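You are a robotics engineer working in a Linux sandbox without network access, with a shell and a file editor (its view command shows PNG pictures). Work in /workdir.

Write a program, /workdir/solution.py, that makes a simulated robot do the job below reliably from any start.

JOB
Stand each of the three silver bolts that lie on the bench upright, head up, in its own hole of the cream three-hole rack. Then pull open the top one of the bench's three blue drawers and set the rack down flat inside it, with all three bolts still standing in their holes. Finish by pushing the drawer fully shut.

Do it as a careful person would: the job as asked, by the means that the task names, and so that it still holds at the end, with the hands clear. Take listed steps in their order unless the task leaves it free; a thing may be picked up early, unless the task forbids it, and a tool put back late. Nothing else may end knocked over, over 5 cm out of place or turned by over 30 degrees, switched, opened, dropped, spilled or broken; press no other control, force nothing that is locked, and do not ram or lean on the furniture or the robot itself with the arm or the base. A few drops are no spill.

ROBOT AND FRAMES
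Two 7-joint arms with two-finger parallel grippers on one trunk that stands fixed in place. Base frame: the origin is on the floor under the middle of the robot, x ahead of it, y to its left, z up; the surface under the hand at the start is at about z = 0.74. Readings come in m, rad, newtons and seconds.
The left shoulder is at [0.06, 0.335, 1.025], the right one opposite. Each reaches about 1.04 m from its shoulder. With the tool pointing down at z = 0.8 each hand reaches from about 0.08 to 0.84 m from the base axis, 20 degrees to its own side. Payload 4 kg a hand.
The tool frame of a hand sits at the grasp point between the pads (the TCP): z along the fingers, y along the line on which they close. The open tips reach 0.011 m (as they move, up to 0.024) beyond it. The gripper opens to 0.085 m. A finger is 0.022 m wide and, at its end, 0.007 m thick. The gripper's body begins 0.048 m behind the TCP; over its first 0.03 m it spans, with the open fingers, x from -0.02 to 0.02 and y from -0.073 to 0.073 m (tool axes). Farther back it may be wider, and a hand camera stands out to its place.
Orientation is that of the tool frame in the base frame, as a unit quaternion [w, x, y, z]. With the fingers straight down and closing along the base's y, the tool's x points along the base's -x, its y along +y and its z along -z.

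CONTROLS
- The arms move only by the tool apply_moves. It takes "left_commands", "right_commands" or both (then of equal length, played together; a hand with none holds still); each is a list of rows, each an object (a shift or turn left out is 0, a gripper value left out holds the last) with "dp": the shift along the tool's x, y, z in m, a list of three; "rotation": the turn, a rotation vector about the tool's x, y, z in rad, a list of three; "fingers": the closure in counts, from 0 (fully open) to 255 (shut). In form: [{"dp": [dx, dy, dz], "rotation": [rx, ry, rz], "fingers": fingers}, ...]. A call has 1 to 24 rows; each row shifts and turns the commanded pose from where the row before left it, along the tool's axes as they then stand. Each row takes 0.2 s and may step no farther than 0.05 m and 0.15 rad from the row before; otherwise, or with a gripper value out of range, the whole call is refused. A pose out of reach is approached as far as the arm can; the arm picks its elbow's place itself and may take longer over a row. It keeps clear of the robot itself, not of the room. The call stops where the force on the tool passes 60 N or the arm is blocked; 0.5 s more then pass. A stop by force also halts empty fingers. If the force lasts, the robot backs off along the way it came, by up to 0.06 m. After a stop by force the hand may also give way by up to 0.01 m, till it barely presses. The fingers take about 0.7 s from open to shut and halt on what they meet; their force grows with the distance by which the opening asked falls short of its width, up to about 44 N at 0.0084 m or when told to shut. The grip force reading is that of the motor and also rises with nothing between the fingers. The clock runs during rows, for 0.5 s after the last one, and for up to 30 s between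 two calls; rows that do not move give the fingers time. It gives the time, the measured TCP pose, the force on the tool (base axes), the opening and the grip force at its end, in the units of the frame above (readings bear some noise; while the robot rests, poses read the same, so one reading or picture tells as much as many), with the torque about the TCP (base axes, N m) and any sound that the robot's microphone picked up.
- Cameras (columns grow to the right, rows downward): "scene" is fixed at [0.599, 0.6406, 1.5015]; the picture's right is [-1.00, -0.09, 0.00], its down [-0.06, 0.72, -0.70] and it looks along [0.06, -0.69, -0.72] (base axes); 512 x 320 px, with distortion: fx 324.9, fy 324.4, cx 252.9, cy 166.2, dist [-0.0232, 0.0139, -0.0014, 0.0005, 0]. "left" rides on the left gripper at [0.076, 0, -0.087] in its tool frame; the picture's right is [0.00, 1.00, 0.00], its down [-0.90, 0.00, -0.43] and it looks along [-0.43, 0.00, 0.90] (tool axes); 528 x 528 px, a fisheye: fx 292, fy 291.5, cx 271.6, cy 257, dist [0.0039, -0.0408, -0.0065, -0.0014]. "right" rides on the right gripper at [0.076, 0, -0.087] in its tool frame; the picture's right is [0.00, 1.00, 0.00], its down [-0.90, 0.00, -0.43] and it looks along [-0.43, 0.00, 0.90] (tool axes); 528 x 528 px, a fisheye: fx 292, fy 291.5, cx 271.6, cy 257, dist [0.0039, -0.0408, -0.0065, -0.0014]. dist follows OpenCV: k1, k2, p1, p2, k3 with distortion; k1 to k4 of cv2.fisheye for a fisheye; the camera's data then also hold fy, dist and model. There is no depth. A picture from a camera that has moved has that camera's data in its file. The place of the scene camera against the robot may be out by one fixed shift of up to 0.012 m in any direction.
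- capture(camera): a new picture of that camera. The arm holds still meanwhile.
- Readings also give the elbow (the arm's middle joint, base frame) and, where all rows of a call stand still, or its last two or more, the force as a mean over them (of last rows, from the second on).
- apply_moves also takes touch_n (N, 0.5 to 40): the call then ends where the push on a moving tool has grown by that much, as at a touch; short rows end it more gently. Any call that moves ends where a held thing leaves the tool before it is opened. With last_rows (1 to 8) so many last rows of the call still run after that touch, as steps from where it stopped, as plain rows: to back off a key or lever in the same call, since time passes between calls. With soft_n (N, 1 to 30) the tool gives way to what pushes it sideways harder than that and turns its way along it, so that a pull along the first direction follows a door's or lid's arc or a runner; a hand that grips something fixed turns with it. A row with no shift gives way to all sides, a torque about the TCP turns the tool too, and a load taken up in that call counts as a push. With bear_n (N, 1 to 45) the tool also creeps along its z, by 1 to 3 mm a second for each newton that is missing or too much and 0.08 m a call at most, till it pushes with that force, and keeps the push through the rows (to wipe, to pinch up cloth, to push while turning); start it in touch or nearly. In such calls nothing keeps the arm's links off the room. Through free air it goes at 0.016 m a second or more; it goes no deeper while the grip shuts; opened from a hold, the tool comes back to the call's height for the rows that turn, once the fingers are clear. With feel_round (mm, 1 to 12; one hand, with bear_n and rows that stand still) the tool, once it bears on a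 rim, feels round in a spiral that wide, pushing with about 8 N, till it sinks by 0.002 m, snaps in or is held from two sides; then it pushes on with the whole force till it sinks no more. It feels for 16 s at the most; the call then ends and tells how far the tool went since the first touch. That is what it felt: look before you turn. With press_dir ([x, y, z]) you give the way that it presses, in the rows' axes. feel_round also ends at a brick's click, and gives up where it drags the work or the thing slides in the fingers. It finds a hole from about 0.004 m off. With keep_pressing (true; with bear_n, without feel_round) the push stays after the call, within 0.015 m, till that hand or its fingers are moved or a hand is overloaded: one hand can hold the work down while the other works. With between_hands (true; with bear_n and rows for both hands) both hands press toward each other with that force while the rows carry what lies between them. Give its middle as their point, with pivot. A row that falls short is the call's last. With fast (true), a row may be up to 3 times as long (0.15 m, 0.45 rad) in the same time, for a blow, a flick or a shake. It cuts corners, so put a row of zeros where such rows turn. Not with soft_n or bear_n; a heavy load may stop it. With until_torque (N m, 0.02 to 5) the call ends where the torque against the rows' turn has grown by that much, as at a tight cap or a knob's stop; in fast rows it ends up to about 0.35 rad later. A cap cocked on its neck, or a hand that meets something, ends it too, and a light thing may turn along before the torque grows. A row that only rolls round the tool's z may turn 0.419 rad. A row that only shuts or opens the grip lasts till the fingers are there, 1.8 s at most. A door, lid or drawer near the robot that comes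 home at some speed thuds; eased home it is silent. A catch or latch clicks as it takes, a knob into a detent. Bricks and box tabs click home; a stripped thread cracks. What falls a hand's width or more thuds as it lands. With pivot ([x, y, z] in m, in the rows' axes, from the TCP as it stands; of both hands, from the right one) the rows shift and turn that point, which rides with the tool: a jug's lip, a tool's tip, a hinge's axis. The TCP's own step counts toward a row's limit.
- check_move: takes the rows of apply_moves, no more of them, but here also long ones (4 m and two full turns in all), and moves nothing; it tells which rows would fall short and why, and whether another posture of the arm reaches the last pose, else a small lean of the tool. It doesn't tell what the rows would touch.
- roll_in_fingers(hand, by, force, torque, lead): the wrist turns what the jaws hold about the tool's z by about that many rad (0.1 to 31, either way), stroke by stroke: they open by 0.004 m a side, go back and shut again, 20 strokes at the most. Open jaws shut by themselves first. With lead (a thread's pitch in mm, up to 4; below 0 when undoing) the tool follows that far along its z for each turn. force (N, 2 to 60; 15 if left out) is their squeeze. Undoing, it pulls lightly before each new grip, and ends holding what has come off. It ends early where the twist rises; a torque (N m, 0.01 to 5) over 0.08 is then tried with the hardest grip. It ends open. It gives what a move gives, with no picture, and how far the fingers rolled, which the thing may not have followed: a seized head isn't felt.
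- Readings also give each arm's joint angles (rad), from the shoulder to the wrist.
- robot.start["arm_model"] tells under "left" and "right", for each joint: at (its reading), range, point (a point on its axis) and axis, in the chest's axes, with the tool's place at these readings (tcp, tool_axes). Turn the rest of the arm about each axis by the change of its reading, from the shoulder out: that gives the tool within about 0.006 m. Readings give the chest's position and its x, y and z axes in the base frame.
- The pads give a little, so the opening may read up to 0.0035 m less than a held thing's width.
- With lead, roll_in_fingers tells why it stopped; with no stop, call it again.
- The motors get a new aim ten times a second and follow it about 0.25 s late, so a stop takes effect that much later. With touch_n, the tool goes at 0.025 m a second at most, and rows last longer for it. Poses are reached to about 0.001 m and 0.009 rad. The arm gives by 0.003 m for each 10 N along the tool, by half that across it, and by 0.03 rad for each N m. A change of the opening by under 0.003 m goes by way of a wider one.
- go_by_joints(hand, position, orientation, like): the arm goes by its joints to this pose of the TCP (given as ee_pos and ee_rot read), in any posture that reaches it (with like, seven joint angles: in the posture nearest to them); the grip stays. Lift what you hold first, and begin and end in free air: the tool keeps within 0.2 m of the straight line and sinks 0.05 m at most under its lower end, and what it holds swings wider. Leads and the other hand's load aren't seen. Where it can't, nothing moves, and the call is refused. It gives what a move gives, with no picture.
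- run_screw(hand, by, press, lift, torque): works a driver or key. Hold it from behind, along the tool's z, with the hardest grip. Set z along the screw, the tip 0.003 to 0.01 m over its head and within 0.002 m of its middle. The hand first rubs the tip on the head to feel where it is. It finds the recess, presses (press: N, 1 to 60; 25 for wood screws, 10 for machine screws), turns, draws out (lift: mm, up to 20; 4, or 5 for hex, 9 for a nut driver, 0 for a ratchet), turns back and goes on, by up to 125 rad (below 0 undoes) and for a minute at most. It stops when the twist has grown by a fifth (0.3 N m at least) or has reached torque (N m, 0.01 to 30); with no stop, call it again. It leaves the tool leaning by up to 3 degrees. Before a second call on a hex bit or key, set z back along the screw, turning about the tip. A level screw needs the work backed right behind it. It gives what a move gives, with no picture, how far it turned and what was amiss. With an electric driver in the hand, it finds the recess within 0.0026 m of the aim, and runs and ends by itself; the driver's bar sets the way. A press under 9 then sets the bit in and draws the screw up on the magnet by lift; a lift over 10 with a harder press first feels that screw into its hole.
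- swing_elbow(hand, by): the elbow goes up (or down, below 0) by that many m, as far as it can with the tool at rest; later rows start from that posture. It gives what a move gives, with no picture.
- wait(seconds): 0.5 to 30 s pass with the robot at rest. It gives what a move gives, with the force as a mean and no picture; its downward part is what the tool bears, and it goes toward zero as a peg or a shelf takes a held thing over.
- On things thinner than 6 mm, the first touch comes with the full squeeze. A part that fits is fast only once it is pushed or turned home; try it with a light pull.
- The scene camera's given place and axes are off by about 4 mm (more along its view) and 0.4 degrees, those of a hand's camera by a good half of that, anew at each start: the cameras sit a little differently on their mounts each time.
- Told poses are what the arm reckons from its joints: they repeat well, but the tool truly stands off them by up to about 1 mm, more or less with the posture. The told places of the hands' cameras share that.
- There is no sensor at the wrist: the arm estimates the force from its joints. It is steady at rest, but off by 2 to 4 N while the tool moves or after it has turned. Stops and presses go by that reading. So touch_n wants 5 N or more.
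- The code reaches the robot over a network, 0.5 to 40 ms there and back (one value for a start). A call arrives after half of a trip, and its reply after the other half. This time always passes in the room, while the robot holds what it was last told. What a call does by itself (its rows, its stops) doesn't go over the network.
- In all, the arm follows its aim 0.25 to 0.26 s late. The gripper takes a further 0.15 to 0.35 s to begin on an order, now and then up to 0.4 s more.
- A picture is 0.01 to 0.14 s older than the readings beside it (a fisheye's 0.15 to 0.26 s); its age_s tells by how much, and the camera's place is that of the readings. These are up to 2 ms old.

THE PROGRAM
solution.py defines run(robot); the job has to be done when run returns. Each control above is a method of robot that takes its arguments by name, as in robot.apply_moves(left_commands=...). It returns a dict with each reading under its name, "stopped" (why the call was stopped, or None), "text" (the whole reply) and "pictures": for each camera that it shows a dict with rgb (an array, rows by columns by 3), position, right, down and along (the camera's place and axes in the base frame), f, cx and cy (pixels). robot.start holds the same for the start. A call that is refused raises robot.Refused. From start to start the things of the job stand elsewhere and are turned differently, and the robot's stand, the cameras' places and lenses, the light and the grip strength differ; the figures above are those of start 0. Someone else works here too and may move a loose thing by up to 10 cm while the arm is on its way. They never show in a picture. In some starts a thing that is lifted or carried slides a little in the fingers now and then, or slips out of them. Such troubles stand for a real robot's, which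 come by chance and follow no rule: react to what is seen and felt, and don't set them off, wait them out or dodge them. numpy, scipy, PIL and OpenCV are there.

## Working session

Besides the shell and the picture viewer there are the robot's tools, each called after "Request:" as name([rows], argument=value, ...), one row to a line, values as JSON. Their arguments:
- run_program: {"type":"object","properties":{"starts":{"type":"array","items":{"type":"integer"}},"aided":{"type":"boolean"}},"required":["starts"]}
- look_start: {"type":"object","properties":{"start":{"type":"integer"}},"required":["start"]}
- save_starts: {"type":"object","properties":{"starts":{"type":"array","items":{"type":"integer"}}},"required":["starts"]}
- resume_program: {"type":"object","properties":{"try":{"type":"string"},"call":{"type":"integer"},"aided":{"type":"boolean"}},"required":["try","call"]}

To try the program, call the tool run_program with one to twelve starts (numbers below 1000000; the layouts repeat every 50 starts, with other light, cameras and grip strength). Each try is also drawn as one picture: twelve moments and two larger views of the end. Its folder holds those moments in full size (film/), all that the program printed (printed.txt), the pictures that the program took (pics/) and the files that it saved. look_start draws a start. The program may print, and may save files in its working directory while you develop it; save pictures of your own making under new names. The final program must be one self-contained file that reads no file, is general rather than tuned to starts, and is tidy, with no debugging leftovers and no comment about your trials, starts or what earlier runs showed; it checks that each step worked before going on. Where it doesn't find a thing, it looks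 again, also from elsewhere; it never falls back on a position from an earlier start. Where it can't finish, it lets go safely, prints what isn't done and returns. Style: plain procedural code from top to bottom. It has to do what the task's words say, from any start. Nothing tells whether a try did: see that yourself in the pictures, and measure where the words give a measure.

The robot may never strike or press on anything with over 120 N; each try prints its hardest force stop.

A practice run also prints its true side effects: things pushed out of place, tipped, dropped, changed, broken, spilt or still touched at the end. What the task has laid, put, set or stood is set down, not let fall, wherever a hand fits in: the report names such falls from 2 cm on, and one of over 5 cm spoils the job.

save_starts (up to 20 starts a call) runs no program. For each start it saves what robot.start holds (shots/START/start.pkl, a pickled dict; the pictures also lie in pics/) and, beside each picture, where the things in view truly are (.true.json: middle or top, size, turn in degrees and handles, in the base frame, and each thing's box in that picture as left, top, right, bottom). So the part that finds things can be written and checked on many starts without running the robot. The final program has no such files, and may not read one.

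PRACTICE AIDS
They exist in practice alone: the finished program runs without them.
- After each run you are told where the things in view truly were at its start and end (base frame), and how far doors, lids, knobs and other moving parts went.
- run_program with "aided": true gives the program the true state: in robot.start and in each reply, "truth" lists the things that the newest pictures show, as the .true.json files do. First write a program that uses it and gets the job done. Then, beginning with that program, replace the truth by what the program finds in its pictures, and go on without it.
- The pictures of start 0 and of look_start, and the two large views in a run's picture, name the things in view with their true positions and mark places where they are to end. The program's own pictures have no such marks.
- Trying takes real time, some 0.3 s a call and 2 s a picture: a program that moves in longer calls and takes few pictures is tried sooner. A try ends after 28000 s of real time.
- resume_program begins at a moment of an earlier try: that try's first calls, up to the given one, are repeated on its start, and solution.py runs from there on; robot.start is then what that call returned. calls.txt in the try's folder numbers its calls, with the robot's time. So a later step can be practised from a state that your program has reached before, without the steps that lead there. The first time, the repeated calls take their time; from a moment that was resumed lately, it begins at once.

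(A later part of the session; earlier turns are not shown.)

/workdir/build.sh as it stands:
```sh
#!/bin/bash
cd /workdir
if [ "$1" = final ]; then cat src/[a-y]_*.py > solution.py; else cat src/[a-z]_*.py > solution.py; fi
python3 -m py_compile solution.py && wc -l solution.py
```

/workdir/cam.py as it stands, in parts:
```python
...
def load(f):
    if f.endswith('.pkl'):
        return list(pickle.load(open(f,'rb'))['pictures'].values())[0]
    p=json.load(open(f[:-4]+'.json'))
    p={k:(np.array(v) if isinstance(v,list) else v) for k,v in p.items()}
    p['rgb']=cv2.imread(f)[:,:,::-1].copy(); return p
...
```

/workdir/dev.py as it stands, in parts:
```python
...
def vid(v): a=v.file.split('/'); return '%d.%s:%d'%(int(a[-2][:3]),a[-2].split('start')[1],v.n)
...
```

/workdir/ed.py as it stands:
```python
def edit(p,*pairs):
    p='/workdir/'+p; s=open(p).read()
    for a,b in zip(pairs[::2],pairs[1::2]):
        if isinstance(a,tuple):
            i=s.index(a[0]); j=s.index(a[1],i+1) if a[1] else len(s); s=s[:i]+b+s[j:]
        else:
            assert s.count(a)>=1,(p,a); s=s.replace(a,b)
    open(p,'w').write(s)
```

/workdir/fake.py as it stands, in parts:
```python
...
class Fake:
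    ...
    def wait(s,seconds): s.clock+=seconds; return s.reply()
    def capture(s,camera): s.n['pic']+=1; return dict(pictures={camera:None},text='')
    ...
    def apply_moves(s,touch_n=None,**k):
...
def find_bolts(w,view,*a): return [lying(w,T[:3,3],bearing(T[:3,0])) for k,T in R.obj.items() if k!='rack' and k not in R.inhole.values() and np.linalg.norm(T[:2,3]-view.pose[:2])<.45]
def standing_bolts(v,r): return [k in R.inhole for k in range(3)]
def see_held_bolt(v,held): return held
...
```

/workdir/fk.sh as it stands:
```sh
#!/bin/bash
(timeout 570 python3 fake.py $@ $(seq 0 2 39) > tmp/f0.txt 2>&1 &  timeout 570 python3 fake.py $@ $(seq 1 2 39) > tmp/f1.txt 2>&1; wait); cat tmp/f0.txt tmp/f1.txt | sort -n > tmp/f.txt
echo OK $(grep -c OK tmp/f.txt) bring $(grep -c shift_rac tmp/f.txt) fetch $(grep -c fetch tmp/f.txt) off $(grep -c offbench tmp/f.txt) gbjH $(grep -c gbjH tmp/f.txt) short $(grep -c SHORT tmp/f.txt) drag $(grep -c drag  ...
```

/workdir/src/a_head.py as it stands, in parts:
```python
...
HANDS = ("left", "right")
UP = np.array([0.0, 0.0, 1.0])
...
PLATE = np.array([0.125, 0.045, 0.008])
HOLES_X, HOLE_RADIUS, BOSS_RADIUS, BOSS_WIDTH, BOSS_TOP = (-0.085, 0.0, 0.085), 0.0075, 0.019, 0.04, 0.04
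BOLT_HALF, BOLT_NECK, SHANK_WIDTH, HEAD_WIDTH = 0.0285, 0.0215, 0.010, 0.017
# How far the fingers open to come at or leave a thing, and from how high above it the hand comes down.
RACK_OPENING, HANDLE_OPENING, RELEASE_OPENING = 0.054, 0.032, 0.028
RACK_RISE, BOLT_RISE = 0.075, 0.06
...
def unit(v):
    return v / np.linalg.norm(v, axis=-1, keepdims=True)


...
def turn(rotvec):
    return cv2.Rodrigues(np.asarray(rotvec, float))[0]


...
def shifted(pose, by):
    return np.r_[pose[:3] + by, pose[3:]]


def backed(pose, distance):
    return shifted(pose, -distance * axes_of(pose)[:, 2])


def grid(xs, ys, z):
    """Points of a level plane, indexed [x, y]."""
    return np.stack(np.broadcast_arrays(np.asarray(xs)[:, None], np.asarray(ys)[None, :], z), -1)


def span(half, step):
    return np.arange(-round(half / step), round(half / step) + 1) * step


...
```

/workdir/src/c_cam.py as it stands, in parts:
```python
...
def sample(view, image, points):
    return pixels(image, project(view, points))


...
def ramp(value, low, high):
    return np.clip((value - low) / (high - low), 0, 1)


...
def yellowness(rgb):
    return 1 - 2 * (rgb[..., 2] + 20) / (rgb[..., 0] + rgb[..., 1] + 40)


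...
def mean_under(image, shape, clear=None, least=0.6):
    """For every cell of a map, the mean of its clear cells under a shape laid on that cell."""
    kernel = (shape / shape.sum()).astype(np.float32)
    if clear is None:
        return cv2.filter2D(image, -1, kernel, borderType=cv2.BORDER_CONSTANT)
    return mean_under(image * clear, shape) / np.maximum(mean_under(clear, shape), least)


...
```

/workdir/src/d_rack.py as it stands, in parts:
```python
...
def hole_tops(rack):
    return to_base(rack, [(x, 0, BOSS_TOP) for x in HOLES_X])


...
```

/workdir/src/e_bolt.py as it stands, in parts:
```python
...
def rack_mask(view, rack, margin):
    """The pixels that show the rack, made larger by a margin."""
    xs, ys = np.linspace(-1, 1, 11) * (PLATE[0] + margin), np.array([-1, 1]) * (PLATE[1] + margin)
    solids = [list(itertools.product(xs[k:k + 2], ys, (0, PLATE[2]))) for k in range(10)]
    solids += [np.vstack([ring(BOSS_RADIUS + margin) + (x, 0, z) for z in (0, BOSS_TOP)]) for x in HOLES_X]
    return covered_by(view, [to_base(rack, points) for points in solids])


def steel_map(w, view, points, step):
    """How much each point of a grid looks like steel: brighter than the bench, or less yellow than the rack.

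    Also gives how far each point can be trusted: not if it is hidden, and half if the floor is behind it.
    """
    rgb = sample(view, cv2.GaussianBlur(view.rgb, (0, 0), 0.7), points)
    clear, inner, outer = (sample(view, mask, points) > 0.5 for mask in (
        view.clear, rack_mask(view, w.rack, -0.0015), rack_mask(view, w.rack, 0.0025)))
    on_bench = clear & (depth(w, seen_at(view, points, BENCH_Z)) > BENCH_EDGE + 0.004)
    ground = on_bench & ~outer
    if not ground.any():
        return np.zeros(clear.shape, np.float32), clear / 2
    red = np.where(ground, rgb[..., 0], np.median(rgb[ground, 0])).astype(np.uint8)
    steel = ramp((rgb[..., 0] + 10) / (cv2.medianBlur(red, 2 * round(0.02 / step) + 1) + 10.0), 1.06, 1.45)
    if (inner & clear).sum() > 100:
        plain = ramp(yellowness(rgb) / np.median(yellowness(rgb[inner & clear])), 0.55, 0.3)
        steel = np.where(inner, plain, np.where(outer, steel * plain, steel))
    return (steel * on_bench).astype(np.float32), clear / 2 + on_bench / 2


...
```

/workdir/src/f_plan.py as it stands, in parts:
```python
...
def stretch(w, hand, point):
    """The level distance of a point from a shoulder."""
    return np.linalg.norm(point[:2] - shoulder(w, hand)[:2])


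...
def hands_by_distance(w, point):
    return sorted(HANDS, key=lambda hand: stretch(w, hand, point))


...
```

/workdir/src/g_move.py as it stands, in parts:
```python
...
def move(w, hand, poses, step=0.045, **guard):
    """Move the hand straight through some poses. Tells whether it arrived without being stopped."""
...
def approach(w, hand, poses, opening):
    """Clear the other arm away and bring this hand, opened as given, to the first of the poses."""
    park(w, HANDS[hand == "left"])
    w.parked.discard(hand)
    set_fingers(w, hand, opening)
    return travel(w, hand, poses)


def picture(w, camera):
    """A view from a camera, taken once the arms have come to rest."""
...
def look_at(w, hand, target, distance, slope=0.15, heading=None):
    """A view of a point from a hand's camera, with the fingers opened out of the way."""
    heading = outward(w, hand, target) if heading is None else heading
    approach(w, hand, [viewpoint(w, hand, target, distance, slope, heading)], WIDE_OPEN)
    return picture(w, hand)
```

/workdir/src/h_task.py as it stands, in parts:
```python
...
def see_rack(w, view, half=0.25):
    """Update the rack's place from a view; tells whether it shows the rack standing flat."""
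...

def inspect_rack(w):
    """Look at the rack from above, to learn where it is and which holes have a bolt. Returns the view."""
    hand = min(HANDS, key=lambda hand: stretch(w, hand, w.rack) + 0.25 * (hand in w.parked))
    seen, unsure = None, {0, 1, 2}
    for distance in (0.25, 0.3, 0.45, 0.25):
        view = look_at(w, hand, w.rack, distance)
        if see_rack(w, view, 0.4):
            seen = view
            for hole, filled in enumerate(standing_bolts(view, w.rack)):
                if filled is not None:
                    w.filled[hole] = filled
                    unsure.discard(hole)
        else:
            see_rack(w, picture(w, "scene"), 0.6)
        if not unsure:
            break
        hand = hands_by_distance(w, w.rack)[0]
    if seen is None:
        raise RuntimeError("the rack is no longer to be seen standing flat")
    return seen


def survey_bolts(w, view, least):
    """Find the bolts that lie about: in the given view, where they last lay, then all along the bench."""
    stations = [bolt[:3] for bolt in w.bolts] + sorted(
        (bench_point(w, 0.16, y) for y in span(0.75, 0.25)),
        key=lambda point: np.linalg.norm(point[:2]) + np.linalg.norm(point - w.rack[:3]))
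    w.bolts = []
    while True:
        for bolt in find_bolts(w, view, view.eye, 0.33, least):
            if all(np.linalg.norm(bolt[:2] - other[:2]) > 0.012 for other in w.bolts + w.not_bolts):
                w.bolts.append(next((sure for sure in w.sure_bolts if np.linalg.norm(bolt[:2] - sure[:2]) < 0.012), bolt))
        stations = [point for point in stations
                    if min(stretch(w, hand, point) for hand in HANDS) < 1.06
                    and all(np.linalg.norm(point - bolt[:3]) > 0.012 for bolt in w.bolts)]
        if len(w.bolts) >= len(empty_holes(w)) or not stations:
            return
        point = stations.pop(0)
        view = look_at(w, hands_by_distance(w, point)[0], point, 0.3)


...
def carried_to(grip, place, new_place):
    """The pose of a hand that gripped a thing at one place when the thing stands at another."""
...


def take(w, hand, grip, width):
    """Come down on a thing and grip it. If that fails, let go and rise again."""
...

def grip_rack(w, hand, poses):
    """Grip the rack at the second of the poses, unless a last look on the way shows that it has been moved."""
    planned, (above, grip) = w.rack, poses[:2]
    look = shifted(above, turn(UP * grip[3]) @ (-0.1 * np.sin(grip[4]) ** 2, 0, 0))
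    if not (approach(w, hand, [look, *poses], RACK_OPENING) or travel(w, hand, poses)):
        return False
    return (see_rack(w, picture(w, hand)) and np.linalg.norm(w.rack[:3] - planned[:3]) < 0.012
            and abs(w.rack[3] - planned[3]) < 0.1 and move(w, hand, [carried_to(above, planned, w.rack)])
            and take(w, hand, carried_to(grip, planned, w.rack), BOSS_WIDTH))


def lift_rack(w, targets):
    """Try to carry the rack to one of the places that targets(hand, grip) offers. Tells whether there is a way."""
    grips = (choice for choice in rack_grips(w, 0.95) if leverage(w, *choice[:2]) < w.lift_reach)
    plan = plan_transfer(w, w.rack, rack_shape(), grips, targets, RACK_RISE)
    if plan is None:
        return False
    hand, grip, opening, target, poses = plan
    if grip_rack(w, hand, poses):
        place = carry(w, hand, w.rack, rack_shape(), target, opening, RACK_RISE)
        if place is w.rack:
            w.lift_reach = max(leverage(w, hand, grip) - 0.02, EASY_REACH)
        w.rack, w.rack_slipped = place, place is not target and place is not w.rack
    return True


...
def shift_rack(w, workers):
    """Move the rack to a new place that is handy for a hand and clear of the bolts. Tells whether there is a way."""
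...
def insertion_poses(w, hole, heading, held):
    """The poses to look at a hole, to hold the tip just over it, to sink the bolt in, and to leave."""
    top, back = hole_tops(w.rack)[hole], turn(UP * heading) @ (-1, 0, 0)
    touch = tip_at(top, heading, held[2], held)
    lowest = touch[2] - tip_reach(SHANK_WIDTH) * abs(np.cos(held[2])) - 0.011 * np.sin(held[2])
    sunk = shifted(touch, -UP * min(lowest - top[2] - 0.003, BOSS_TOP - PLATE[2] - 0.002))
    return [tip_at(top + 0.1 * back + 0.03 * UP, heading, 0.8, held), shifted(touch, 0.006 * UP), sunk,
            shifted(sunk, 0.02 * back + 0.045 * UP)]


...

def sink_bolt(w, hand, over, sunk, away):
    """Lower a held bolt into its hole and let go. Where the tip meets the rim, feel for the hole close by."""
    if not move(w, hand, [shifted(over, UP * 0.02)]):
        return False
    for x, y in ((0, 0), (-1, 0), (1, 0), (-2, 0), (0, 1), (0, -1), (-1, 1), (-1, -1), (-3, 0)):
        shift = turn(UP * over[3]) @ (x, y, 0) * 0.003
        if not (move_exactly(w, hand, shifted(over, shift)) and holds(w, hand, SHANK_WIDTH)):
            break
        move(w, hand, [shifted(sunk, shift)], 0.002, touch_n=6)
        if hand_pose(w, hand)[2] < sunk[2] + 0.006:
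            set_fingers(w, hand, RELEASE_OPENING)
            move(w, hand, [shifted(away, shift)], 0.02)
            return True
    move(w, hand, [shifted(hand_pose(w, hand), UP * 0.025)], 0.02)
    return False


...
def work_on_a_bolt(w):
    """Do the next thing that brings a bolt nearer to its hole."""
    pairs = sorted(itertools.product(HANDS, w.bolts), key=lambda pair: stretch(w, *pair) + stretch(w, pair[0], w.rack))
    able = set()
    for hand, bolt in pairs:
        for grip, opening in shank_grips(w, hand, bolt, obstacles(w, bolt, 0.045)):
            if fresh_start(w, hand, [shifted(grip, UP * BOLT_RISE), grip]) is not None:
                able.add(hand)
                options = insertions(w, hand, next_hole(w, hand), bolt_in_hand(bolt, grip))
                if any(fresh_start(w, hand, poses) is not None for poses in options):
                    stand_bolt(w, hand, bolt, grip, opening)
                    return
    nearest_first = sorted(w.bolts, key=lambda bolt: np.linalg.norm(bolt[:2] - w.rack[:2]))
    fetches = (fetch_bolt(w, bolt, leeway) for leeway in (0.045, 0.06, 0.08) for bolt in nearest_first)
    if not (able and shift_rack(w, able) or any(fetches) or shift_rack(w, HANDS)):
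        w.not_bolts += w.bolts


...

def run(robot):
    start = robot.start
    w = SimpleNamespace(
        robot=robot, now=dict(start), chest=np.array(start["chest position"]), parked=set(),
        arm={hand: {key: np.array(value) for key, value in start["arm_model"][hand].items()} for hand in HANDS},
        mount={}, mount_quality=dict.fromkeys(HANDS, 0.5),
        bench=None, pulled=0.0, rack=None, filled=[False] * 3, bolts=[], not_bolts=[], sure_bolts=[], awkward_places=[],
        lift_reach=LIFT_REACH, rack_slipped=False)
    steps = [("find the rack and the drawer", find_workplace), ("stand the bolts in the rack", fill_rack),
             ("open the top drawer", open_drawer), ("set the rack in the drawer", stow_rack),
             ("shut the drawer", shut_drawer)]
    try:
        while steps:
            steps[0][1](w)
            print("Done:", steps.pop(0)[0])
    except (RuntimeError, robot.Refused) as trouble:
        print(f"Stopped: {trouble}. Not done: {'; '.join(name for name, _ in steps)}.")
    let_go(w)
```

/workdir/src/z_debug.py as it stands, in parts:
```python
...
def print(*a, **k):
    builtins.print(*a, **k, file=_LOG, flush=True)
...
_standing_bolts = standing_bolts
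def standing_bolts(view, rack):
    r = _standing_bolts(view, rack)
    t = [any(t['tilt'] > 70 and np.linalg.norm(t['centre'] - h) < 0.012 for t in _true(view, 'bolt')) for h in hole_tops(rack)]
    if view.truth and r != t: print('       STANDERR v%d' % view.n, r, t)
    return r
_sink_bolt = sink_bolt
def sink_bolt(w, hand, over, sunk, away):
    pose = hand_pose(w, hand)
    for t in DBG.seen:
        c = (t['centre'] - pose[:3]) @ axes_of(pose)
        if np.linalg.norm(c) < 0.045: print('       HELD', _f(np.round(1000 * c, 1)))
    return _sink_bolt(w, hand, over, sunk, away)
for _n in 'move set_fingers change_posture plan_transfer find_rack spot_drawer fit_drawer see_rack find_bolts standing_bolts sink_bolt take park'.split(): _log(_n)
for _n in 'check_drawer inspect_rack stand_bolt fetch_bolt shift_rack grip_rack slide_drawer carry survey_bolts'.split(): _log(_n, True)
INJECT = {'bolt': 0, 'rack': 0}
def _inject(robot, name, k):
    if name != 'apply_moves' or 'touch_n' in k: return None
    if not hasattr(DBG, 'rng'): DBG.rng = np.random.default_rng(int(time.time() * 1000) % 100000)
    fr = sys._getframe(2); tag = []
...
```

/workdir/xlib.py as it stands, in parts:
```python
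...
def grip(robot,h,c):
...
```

View /workdir/tmp/m.png

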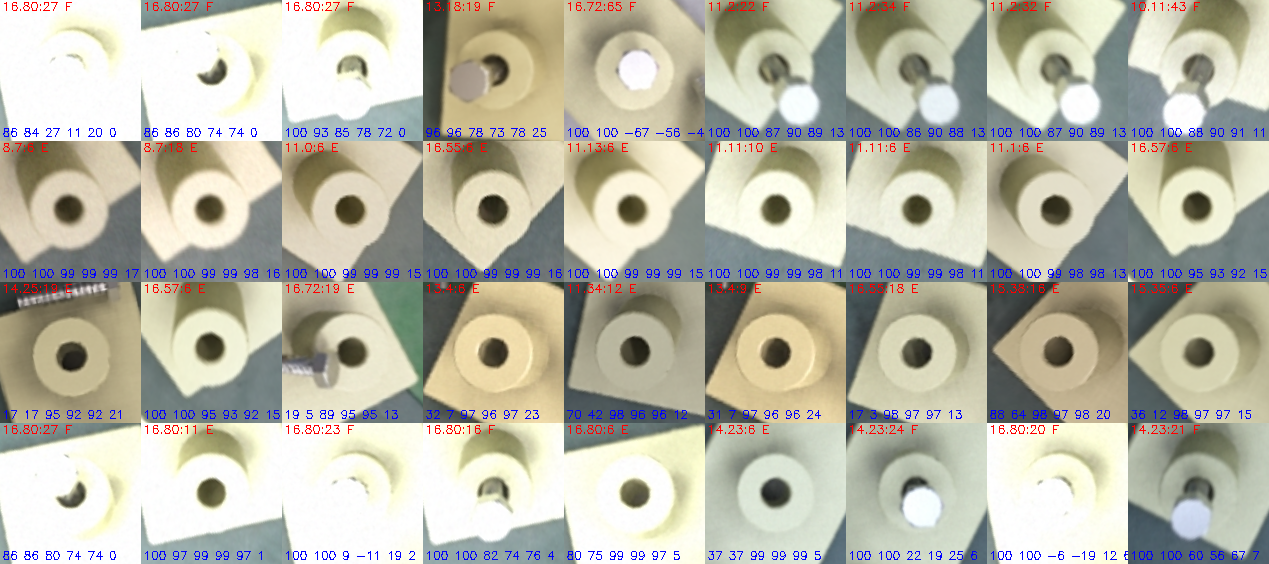

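```bash
cd /workdir && cat > tmp/e.py <<'E'
from ed import edit
edit('src/e_bolt.py',('def standing_bolts',None),'''def standing_bolts(view, rack):
    """For each hole, whether a steel head stands over it and spoils its round outline; None if out of sight."""
    rgb, filled = cv2.GaussianBlur(view.rgb, (0, 0), 0.8), []
    plate = np.median(rgb[rack_mask(view, rack, -0.002) & (view.clear > 0)], axis=0)
    plain = ramp(yellowness(rgb) / max(yellowness(plate), 0.05), 0.75, 0.45)
    patch = grid(span(0.02, 0.001), span(0.02, 0.001), 0)
    radius = np.linalg.norm(patch, axis=-1)
    empty, rim, boss = ramp(radius, HOLE_RADIUS - 0.002, HOLE_RADIUS + 0.002), radius < 0.0115, radius < 0.0165
    for top in hole_tops(rack):
        head = top + UP * (PLATE[2] + 2 * BOLT_HALF - BOSS_TOP)
        steel = mean_under(sample(view, plain, patch + head), radius < 0.007)[radius < 0.009].max()
        roundness = max(np.corrcoef(sample(view, rgb[..., 2], patch + top + shift)[part], empty[part])[0, 1]
                        for shift in patch[radius < 0.0016] for part in (rim, boss))
        shown = (unit(view.eye - top)[2] > 0.7
                 and min(sample(view, view.clear, patch + point)[boss].mean() for point in (top, head)) > 0.9)
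        filled.append(bool(steel > 0.5 and not roundness > 0.925) if shown else None)
    return filled
''')
edit('src/a_head.py','0.054, 0.032, 0.028','0.054, 0.032, 0.04')
edit('src/h_task.py',
('def inspect_rack(w):','def survey_bolts'),'''def inspect_rack(w):
    """Look at the rack to learn where it is and which holes have a bolt; look again after a surprise.

    Returns the last view that showed it.
    """
    hand = min(HANDS, key=lambda hand: stretch(w, hand, w.rack) + 0.25 * (hand in w.parked))
    seen, unsure = None, [0, 1, 2]
    for distance in (0.25, 0.3, 0.45, 0.25):
        view = look_at(w, hand, (hole_tops(w.rack)[unsure].mean(axis=0) - UP * BOSS_TOP), distance)
        if see_rack(w, view, 0.4):
            seen, found = view, standing_bolts(view, w.rack)
            unsure = [hole for hole in unsure if found[hole] != w.filled[hole]]
            for hole in unsure:
                w.filled[hole] = w.filled[hole] if found[hole] is None else found[hole]
        else:
            see_rack(w, picture(w, "scene"), 0.6)
        if not unsure:
            break
        hand = hands_by_distance(w, w.rack)[0]
    if seen is None:
        raise RuntimeError("the rack is no longer to be seen standing flat")
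    return seen


'''.replace('(hole_tops(w.rack)[unsure].mean(axis=0) - UP * BOSS_TOP)','hole_tops(w.rack)[unsure].mean(axis=0) - UP * BOSS_TOP'),
('def grip_rack(','def lift_rack'),'''def grip_rack(w, hand, poses):
    """Grip the rack at the second of the poses, unless a last look on the way shows that it has been moved."""
    planned, (above, grip) = w.rack, poses[:2]
    near = shifted(above, turn(UP * grip[3]) @ (-0.1 * np.sin(grip[4]) ** 2, 0, 0))
    for look in (near, backed(near, 0.07), above):
        if approach(w, hand, [look, *poses], RACK_OPENING) and see_rack(w, picture(w, hand)):
            return (np.linalg.norm(w.rack[:3] - planned[:3]) < 0.012 and abs(w.rack[3] - planned[3]) < 0.1
                    and move(w, hand, [carried_to(above, planned, w.rack)])
                    and take(w, hand, carried_to(grip, planned, w.rack), BOSS_WIDTH))
    return False


''',
'to sink the bolt in, and to leave."""','to sink the bolt in, to draw back and to rise."""',
'''            shifted(sunk, 0.02 * back + 0.045 * UP)]''','''            shifted(sunk, 0.022 * back), shifted(sunk, 0.022 * back + 0.045 * UP)]''',
'def sink_bolt(w, hand, over, sunk, away):','def sink_bolt(w, hand, over, sunk, *away):',
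'move(w, hand, [shifted(away, shift)], 0.02)','move(w, hand, [shifted(pose, shift) for pose in away], 0.008)')
edit('src/z_debug.py','sunk, away)','sunk, *away)',
'''def run(robot):
    class Spy:
        start, Refused = robot.start, robot.Refused''','''def run(robot):
    first = dict(robot.start)
    if first['clock'] > 0:
        first.setdefault('arm_model', ARM)
        first.update(robot.apply_moves(left_commands=[{'fingers': 0}], right_commands=[{'fingers': 0}])); first.update(robot.wait(seconds=1))
        first['pictures'] = {c: robot.capture(camera=c)['pictures'][c] for c in ('scene', 'left', 'right')}
    class Spy:
        start, Refused = first, robot.Refused''')
import pickle,json,numpy as np
a=pickle.load(open('shots/0/start.pkl','rb'))['arm_model']
open('src/z_debug.py','a').write('ARM = '+json.dumps({h:a[h] for h in('left','right')},default=lambda x:x.tolist())+'\n')
E
PYTHONPATH=. python3 tmp/e.py; cat > tmp/t31.py <<'E'
exec(open('dev.py').read())
D=pickle.load(open('tmp/stand.pkl','rb')); bad=[]
for view,rack,T,N in D:
    view.rgb=view.rgb.astype(np.float32); r=standing_bolts(view,rack); view.rgb=None
    if any(a is not None and a!=b for a,b in zip(r,T)): bad.append((vid(view),r,T))
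print(len(D),bad)
E
python3 tmp/t31.py; ./fk.sh; timeout 100 python3 -u fake.py -v -d -r5 13 2>&1 | grep -v "off\|grip_rack"| head -12 | cut -c1-150; grep -B1 -A3 "BOLTERR v24" runs/016_start80/log.txt | cut -c1-200; ./build.sh
```

```text
486 []
OK 40 bring 16 fetch 10 off 2 gbjH 0 short 0 drag 0
Done: find the rack and the drawer
15 > stand_bolt  right [0.599 -0.337 0.747 -0.553 0.07] [0.606 -0.342 0.767 -0.553 -0.19 0] 0.032
DROP [ 0.167 -0.127  0.007] 35.73768547017202
35 < move  right ([0.957 0.004 0.845 0.357 1.31 0]) False cpu 0.0
35 < stand_bolt None cpu 0.3
39 > stand_bolt  right [0.68 -0.359 0.747 -1.46 0.07] [0.68 -0.368 0.767 -1.46 -0.19 0] 0.032
63 < stand_bolt None cpu 0.3
66 > stand_bolt  right [0.695 -0.213 0.747 0.904 0.07] [0.701 -0.206 0.767 0.904 -0.19 0] 0.032
DROP [-0.058  0.029  0.007] 172.61673741220736
79 < move  right ([0.996 -0.158 0.845 0.182 1.31 0]) False cpu 0.0
79 < stand_bolt None cpu 0.3
82 > fetch_bolt  [0.981 -0.135 0.755 -1.47 0.07] 0.045
 188.8  set_fingers  right 0.0853 -> None 0.085
       BOLTERR v24 [  6.6 -96.7 -22. ] 71.7 
 193.7  find_bolts  v24 [0.3912 -0.6701 1.046] 0.33 0.85 -> ([0.4085 -0.6876 0.747 5.487 0.07] [0.5608 -0.7223 0.755 6.454 0.07]) 
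 193.7 <survey_bolts -> None  cpu 3.9
 193.7 >stand_bolt  right [0.4085 -0.6876 0.747 5.487 0.07] [0.4147 -0.6939 0.7674 5.487 -0.19 0] 0.032
1694 solution.py
```

```bash
cd /workdir && cat > tmp/e.py <<'E'
from ed import edit
edit('src/e_bolt.py','''        plain = ramp(yellowness(rgb) / np.median(yellowness(rgb[inner & clear])), 0.55, 0.3)
''','''        plate = np.median(rgb[inner & clear], axis=0)
        glare = np.minimum(rgb[..., 0], plate[0]) > 250
        plain = ramp(yellowness(rgb) / max(yellowness(plate), 0.05), 0.55, 0.3) * ~glare
''')
E
PYTHONPATH=. python3 tmp/e.py; ./build.sh; timeout 100 python3 -u fake.py -v -d -r5 13 2>&1 | grep -v "off\|> grip_rack"| head -34 | tail -22 | cut -c1-150
```

```text
1696 solution.py
95 < change_posture  right ([0.87 -0.147 0.787 0.106 0.78 0] ..9.. [0.63 -0.294 0.763 0.064 0.85 0] [0.63 -0.294 0.823 0.064 0.85 0]) True cpu 0.2
111 < fetch_bolt True cpu 1.0
115 > stand_bolt  right [0.644 -0.293 0.747 -1.51 0.07] [0.644 -0.302 0.767 -1.51 -0.19 0] 0.032
138 < stand_bolt None cpu 0.2
141 > fetch_bolt  [1.08 0.12 0.747 2.43 0.07] 0.045
141 < fetch_bolt False cpu 0.1
141 > fetch_bolt  [1.08 0.12 0.747 2.43 0.07] 0.06
141 < fetch_bolt False cpu 0.1
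141 > fetch_bolt  [1.08 0.12 0.747 2.43 0.07] 0.08
141 < fetch_bolt False cpu 0.2
141 > shift_rack  (left right)
149 < grip_rack True cpu 0.1
158 < shift_rack True cpu 0.3
171 > fetch_bolt  [1.08 0.12 0.747 2.43 0.07] 0.045
171 < fetch_bolt False cpu 0.1
171 > fetch_bolt  [1.08 0.12 0.747 2.43 0.07] 0.06
171 < fetch_bolt False cpu 0.1
171 > fetch_bolt  [1.08 0.12 0.747 2.43 0.07] 0.08
171 < fetch_bolt False cpu 0.1
171 > shift_rack  (left right)
185 < grip_rack True cpu 0.1
191 < shift_rack True cpu 0.3
```

Request:
resume_program(try="016_start72", call=86, aided=true)

```text
start 72: the program crashed; ended at 155 s after 0 calls; force stops 0; side effects: none; picture: runs/020_start72/film.png
truly, at the start (base frame, m): bolt middle [0.604, -0.245, 0.749], turned 47.0 degrees; first rack hole top [0.861, 0.084, 0.748], turned -152.0 degrees; bolt middle [0.524, -0.288, 0.749], turned 37.0 degrees; second rack hole top [0.901, 0.008, 0.748], turned -152.0 degrees; bolt middle [0.713, -0.098, 0.749], turned 42.0 degrees; third rack hole top [0.94, -0.067, 0.748], turned -152.0 degrees; top bench drawer middle [0.928, -0.079, 0.604], slid to 0.0 (shut 0.0, open 0.42); rotor rack middle [0.901, 0.008, 0.76], turned -152.0 degrees; bare stator core middle [0.74, -0.487, 0.76], turned -144.0 degrees
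truly, at the end (base frame, m): bolt middle [0.866, 0.049, 0.771], turned -96.0 degrees; first rack hole top [0.861, 0.084, 0.748], turned -152.0 degrees; bolt middle [0.898, 0.006, 0.777], turned -176.0 degrees; second rack hole top [0.901, 0.008, 0.748], turned -152.0 degrees; bolt middle [0.937, -0.068, 0.777], turned 179.0 degrees; third rack hole top [0.94, -0.067, 0.748], turned -152.0 degrees; top bench drawer middle [0.928, -0.079, 0.604], slid to 0.0 (shut 0.0, open 0.42); rotor rack middle [0.901, 0.008, 0.76], turned -152.0 degrees; route card middle [1.138, -0.078, 0.74], turned -132.0 degrees; kitchen scale middle [1.032, -0.269, 0.749], turned -135.0 degrees; marker pen middle [1.22, 0.004, 0.749], turned 143.0 degrees; middle bench drawer middle [0.926, -0.078, 0.454], slid to 0.0 (shut 0.0, open 0.42); bare stator core middle [0.86, -0.382, 0.76], turned -57.0 degrees; ink pad middle [1.203, -0.211, 0.748], turned -135.0 degrees
truly, parts that move: top bench drawer slides from 0 (shut) to 420 (open) mm: 0 at the start, 0 to 0 on the way, 0 at the end; middle bench drawer slides from 0 (shut) to 420 (open) mm: 0 at the start, 0 to 0 on the way, 0 at the end
^^^^^^^^^
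  File "<frozen runpy>", line 294, in run_path
  File "<frozen runpy>", line 98, in _run_module_code
  File "<frozen runpy>", line 88, in _run_code
  File "solution.py", line 1696, in <module>
    ARM = {"left": {"at": [0.04712, 0.58608, -0.61244, 1.33012, 0.33179, 1.3275, 2.48133], "range": [[-3.05433, 3.05433], [-2.19911, 2.19911], [-3.05433, 3.05433], [0.03491, 2.53073], [-3.05433, 3.05433], [-2.04204, 2.04204], [-3.05433, 3.05433]], "point": [[0.06, 0.33, -0.1284], [0.0603, 0.3354, 0.0], [0.1768, 0.3363, 0.1753], [0.2897, 0.3257, 0.3526], [0.4463, 0.1966, 0.3043], [0.5274, 0.1335, 0.2788], [0.5271, 0.1331, 0.1114]], "axis": [[0.0, 0.0, -1.0], [0.047, 0.9989, 0.0], [0.5525, -0.026, 0.8331], [0.5169, 0.7948, -0.318], [0.7667, -0.595, -0.241], [0.6127, 0.7903, -0.0019], [-0.0012, -0.0015, -1.0]], "slides": [false, false, false, false, false, false, false], "tcp": [0.5269, 0.1329, -0.0307], "tool_axes": [[-1.0, -0.0008, 0.0012], [-0.0008, 1.0, -0.0015], [-0.0012, -0.0015, -1.0]]}, "right": {"at": [-0.84299, 0.68103, -1.56923, 1.63642, 0.6826, 1.51739, 2.3733], "range": [[-3.05433, 3.05433], [-2.19911, 2.19911], [-3.05433, 3.05433], [0.03491, 2.53073], [-3.05433, 3.05433], [-2.04204, 2.04204], [-3.05433, 3.05433]], "point": [[0.06, -0.33, -0.1284], [0.056, -0.3336, 0.0], [0.1393, -0.4367, 0.1635], [0.2241, -0.5319, 0.3309], [0.3706, -0.3836, 0.3241], [0.4466, -0.31, 0.3186], [0.4467, -0.3098, 0.1512]], "axis": [[0.0, 0.0, 1.0], [0.7467, 0.6652, 0.0], [-0.4188, 0.4701, -0.7769], [-0.5157, 0.5812, 0.6296], [-0.7184, -0.6937, 0.0519], [-0.6946, 0.7194, -0.0004], [-0.0013, -0.0007, 1.0]], "slides": [false, false, false, false, false, false, false], "tcp": [0.4469, -0.3097, 0.0091], "tool_axes": [[-1.0, 0.0004, -0.0013], [0.0004, 1.0, 0.0007], [0.0013, 0.0007, -1.0]]}}
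                                                                                                                                                                                                                                                                                                                                                                                                                                                                                                                                                                                                                                                   ^^^^^
NameError: name 'false' is not defined. Did you mean: 'False'?
```

```bash
cd /workdir && sed -i '/^ARM = /s/false/False/g' src/z_debug.py && cat > tmp/e.py <<'E'
from ed import edit
edit('src/h_task.py','''    if not (able and shift_rack(w, able) or any(fetches) or shift_rack(w, HANDS)):
''','''    crowded = np.linalg.norm(nearest_first[0][:2] - w.rack[:2]) < 0.3
    if not (able and shift_rack(w, able) or any(fetches) or crowded and shift_rack(w, HANDS)):
''')
E
PYTHONPATH=. python3 tmp/e.py; ./build.sh
```

```text
1697 solution.py
```

Request:
resume_program(try="016_start72", call=86, aided=true)

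```text
start 72: the program ran to its end; ended at 395 s after 125 calls; force stops 0; side effects: none; picture: runs/021_start72/film.png
truly, at the start (base frame, m): bolt middle [0.604, -0.245, 0.749], turned 47.0 degrees; first rack hole top [0.861, 0.084, 0.748], turned -152.0 degrees; bolt middle [0.524, -0.288, 0.749], turned 37.0 degrees; second rack hole top [0.901, 0.008, 0.748], turned -152.0 degrees; bolt middle [0.713, -0.098, 0.749], turned 42.0 degrees; third rack hole top [0.94, -0.067, 0.748], turned -152.0 degrees; top bench drawer middle [0.928, -0.079, 0.604], slid to 0.0 (shut 0.0, open 0.42); rotor rack middle [0.901, 0.008, 0.76], turned -152.0 degrees; bare stator core middle [0.74, -0.487, 0.76], turned -144.0 degrees
truly, at the end (base frame, m): top bench drawer middle [0.928, -0.079, 0.604], slid to 0.0 (shut 0.0, open 0.42); ball bearing middle [0.442, -0.93, 0.745], turned 60.0 degrees; end shield middle [0.548, -0.873, 0.755], turned 133.0 degrees; tester power switch middle [0.424, -1.039, 0.803], turned to 0.0 degrees (shut 0.0, open 90.0); ball bearing middle [0.605, -0.59, 0.745], turned -1.0 degrees; bare stator core middle [0.202, -1.022, 0.76], turned 0.0 degrees; wound stator middle [0.696, -0.767, 0.793], turned -116.0 degrees; ball bearing middle [0.675, -0.598, 0.745], turned 131.0 degrees
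truly, parts that move: top bench drawer slides from 0 (shut) to 420 (open) mm: 0 at the start, 0 to 259.8 on the way, 0 at the end; middle bench drawer slides from 0 (shut) to 420 (open) mm: 0 at the start, 0 to 0 on the way, 0 at the end; kitchen scale tare button slides from 0 (shut) to 2 (open) mm: -0 at the start, -0 to -0 on the way, -0 at the end; tester power switch turns from 0 (shut) to 90 (open) degrees: 0 at the start, 0 to 0 on the way, 0 at the end
real 252 cpu 19
```

```bash
cd /workdir && ./ev.sh 21 | cut -c1-600; cat runs/021_start72/log.txt | grep -v "park\|set_fingers.*0.0853\|inspect\|survey" | sed 's/ q \[[^]]*\]//' | cut -c1-200 | head -60
```

```text
72: bolterr6@v8 F Fno F Fno F Fno B G bolterr5@v10 F bolterr4c@v11 S in D D G D | v19
 157.6 find_rack (v2 v3 v4) (0.6 0 0.74) 1 -> [0.9019 0.0077 0.74 2.048] 
 157.6 spot_drawer (v2 v3 v4) [0.9019 0.0077 0.74 2.048] -> [0.7752 0.0848 0 -0.7914] 
       DRAWERERR v5 [-0.1555 0.1716] 0.0 0.0
 172.1 fit_drawer v5 [0.7752 0.0848 0 -0.7914] -> [0.776 0.0728 0 -0.7849] 
Done: find the rack and the drawer
       RACKERR v6 True [-0.0487 -0.1272] -0.2 0 [0.901, 0.008, 0.76]
 176.6  see_rack  v6 0.4 -> True 
 176.6  standing_bolts v6 [0.901 0.0079 0.74 2.055] -> (True True False) 
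       RACKERR v7 True [0.0153 -0.277] -0.3 0 [0.901, 0.008, 0.76]
 178.8  see_rack  v7 0.4 -> True 
 178.8  standing_bolts v7 [0.901 0.0077 0.74 2.054] -> (True True False) 
 178.8  find_bolts  v7 [0.8239 0.0107 1.02] 0.33 0.85 -> () 
       BOLTERR v8 [  5.8  -4.3 -16. ] 0.6 
 191.1  find_bolts  v8 [0.8276 -0.0626 1.033] 0.33 0.85 -> ([0.8708 0.0544 0.755 1.496 0.07])  cpu 2.3
 191.1 >fetch_bolt  [0.8708 0.0544 0.755 1.496 0.07] 0.045
 191.1  plan_transfer  [0.8708 0.0544 0.755 1.496 0.07] <(5, 4)> _ _ 0.06 -> None 
 191.1 <fetch_bolt -> False 
 191.1 >fetch_bolt  [0.8708 0.0544 0.755 1.496 0.07] 0.06
 191.1  plan_transfer  [0.8708 0.0544 0.755 1.496 0.07] <(5, 4)> _ _ 0.06 -> None 
 191.1 <fetch_bolt -> False 
 191.1 >fetch_bolt  [0.8708 0.0544 0.755 1.496 0.07] 0.08
 191.1  plan_transfer  [0.8708 0.0544 0.755 1.496 0.07] <(5, 4)> _ _ 0.06 -> None 
 191.1 <fetch_bolt -> False 
 191.1 >shift_rack  (left right)
 191.1  >grip_rack  left ([0.8936 0.0106 0.8505 -0.3658 0.65 0] ..17.. [0.7782 -0.1481 0.7755 -1.166 0.65 0] [0.7782 -0.1481 0.8505 -1.166 0.65 0])
 199.5   set_fingers  left 0.054 -> None 0.0544
       RACKERR v9 True [-0.0769 0.2607] -0.3 0 [0.901, 0.008, 0.76]
 205.4   see_rack  v9 -> True 
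 210.2    move  left ([0.8935 0.0111 0.7755 -0.3664 0.65 0]) {'touch_n': 7} -> True  at [0.8937 0.0107 0.7755 -0.3636 0.6469 0.0032] F [-0.6, -0.3, -0.6] [None]
 212.0    set_fingers  left 0 -> None 0.0392
 212.0   take  left [0.8935 0.0111 0.7755 -0.3664 0.65 0] 0.04 -> True 
 212.0  <grip_rack -> True 
 219.8  set_fingers  left 0.054 -> None 0.0536
 220.9 <shift_rack -> True 
       RACKERR v10 True [-0.3936 -0.3359] 0.0 0 [0.78, -0.155, 0.76]
 225.3  see_rack  v10 0.4 -> True 
 225.3  standing_bolts v10 [0.7796 -0.1553 0.74 1.24] -> (True True False) 
       BOLTERR v10 [  5.2  -3.  -17. ] 0.4 
 225.3  find_bolts  v10 [0.7353 -0.1238 0.984] 0.33 0.85 -> ([0.794 -0.1035 0.755 0.6015 0.07]) 
 225.3 >fetch_bolt  [0.794 -0.1035 0.755 0.6015 0.07] 0.045
 225.3  plan_transfer  [0.794 -0.1035 0.755 0.6015 0.07] <(5, 4)> _ _ 0.06 -> (right ..5.. [0.6369 -0.2999 0.747 -0.3478 0.07] ([0.7911 -0.1081 0.8361 1.002 0.34 0] ..8.. [0.6315 -0.3002 0.7681 0.0522
 234.9  set_fingers  right 0.036 -> None 0.036
       BOLTERR v11 [  3.6   0.8 -17. ] 7.1 close
 240.7  find_bolts  v11 [0.794 -0.1035 0.755 0.6015 0.07] 0.06 0.78 -> ([0.7906 -0.1013 0.755 0.7188 0.07]) 
 247.3   move  right ([0.7882 -0.1062 0.7761 1.119 0.34 0]) {'touch_n': 7} -> True  at [0.7884 -0.1057 0.776 1.12 0.342 -0.0032] F [0.6, -0.5, 1.5] [None]
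 248.6   set_fingers  right 0 -> None 0.0095
 248.6  take  right [0.7882 -0.1062 0.7761 1.119 0.34 0] 0.01 -> True 
 248.6  >carry  right [0.7906 -0.1013 0.755 0.7188 0.07] <(5, 4)> [0.6369 -0.2999 0.747 -0.3478 0.07] 0.036 0.06
 257.1   move  right ([0.6308 -0.3009 0.7642 0.0532 0.3393 -0.0039]) 0.004 {'touch_n': 7} -> False  at [0.6315 -0.3001 0.7678 0.0491 0.3398 -0.0023] F [-0.3, -0.7, 0.9] ["stopped in row 6 (right hand)
 258.4   set_fingers  right 0.036 -> None 0.036
 259.5  <carry -> [0.6369 -0.2999 0.747 -0.3478 0.07] 
 259.5 <fetch_bolt -> True 
       RACKERR v12 True [1.039 0.9836] 0.4 0 [0.78, -0.153, 0.76]
 264.4  see_rack  v12 0.4 -> True 
 264.4  standing_bolts v12 [0.781 -0.152 0.74 1.246] -> (True True False) 
 264.4  find_bolts  v12 [0.7433 -0.1637 0.9872] 0.33 0.85 -> ()  cpu 2.3
 270.5  find_bolts  v13 [0.592 -0.3012 1.043] 0.33 0.85 -> ([0.6365 -0.2966 0.747 0.1677 0.07])  cpu 2.2
 270.5 >stand_bolt  right [0.6365 -0.2966 0.747 0.1677 0.07] [0.6453 -0.2951 0.7674 0.1677 -0.19 0] 0.032
 274.4  set_fingers  right 0.032 -> None 0.0317
       BOLTERR v14 [0.9 1.2 2. ] -2.3 close
```

```bash
cd /workdir && ls && wc -l src/*.py && cat build.sh && cat ev.sh && ls runs | tail -5
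```

```text
__pycache__
build.sh
cam.py
dev.py
ed.py
ev.sh
fake.py
fk.sh
lg.sh
mont.py
pics
runs
shots
show.py
solution.py
src
start0
tmp
xlib.py
  105 src/a_head.py
   30 src/b_hand.py
  165 src/c_cam.py
  121 src/d_rack.py
  135 src/e_bolt.py
  218 src/f_plan.py
  132 src/g_move.py
  674 src/h_task.py
  117 src/z_debug.py
 1697 total
#!/bin/bash
cd /workdir
if [ "$1" = final ]; then cat src/[a-y]_*.py > solution.py; else cat src/[a-z]_*.py > solution.py; fi
python3 -m py_compile solution.py && wc -l solution.py
#!/bin/bash
# notable events of all tries in a run
for d in runs/$(printf %03d $1)_start*; do echo -n "${d##*start}: "; python3 - $d/log.txt <<'P'
import sys,re
out=[];last=''
for l in open(sys.argv[1]):
    m=re.search(r' v(\d+)',l); last=m.group(1) if m else last
    if 'INJECTED' in l: out.append('INJ'+('b' if float(l.split()[-1])<.02 else 'R')+'@v'+last)
    elif 'left the tool' in l and 'NOTE' in l: out.append('SLIP@v'+last)
    elif 'thud' in l and 'NOTE' in l: out.append('thud')
    elif 'STANDERR' in l: out.append('STANDERR@v'+last)
    elif 'REFUSED' in l: out.append('REF')
    elif 'RACKERR' in l:
        e=[float(x) for x in l.split('[')[1].split(']')[0].split()]
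        if 'False' in l: out.append('norack@v'+last)
        elif max(map(abs,e))>2.6: out.append('rackerr%.1f@v'%max(map(abs,e))+last)
    elif 'BOLTERR' in l:
        e=[float(x) for x in l.split('[')[1].split(']')[0].split()]
        if 'close' not in l or max(map(abs,e[:2]))>2.6: out.append('bolterr%.0f'%max(map(abs,e[:2]))+'c'*('close' in l)+'@v'+last)
    elif '>stand_bolt' in l: out.append('S')
    elif '>fetch_bolt' in l: out.append('F')
    elif '<fetch_bolt -> False' in l: out.append('Fno')
    elif '>shift_rack' in l: out.append('B')
    elif '>slide_drawer' in l: out.append('D')
    elif '<grip_rack' in l: out.append('G' if 'True' in l else 'Gfail@v'+last)
    elif ' take ' in l and '-> False' in l: out.append('takefail@v'+last)
    elif "'touch_n': 6} -> False" in l: out.append('rim')
    elif ' sink_bolt' in l: out.append('in' if '-> True' in l else 'sinkfail')
    elif ' move ' in l and 'touch_n' not in l.split('->')[0] and '-> False' in l and 'left the tool' not in l and 'injected' not in l: out.append(('blocked' if 'blocked' in l else 'FORCE' if 'force' in l else 'short')+'@'+l.split()[0])
    elif 'change_posture' in l: out.append('P' if '-> True' in l else 'Pno')
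    elif l.startswith('Stopped'): out.append(l[:60])
print(' '.join(out),'| v'+last)
P
done
017_start72
018_start72
019_start72
020_start72
021_start72
```

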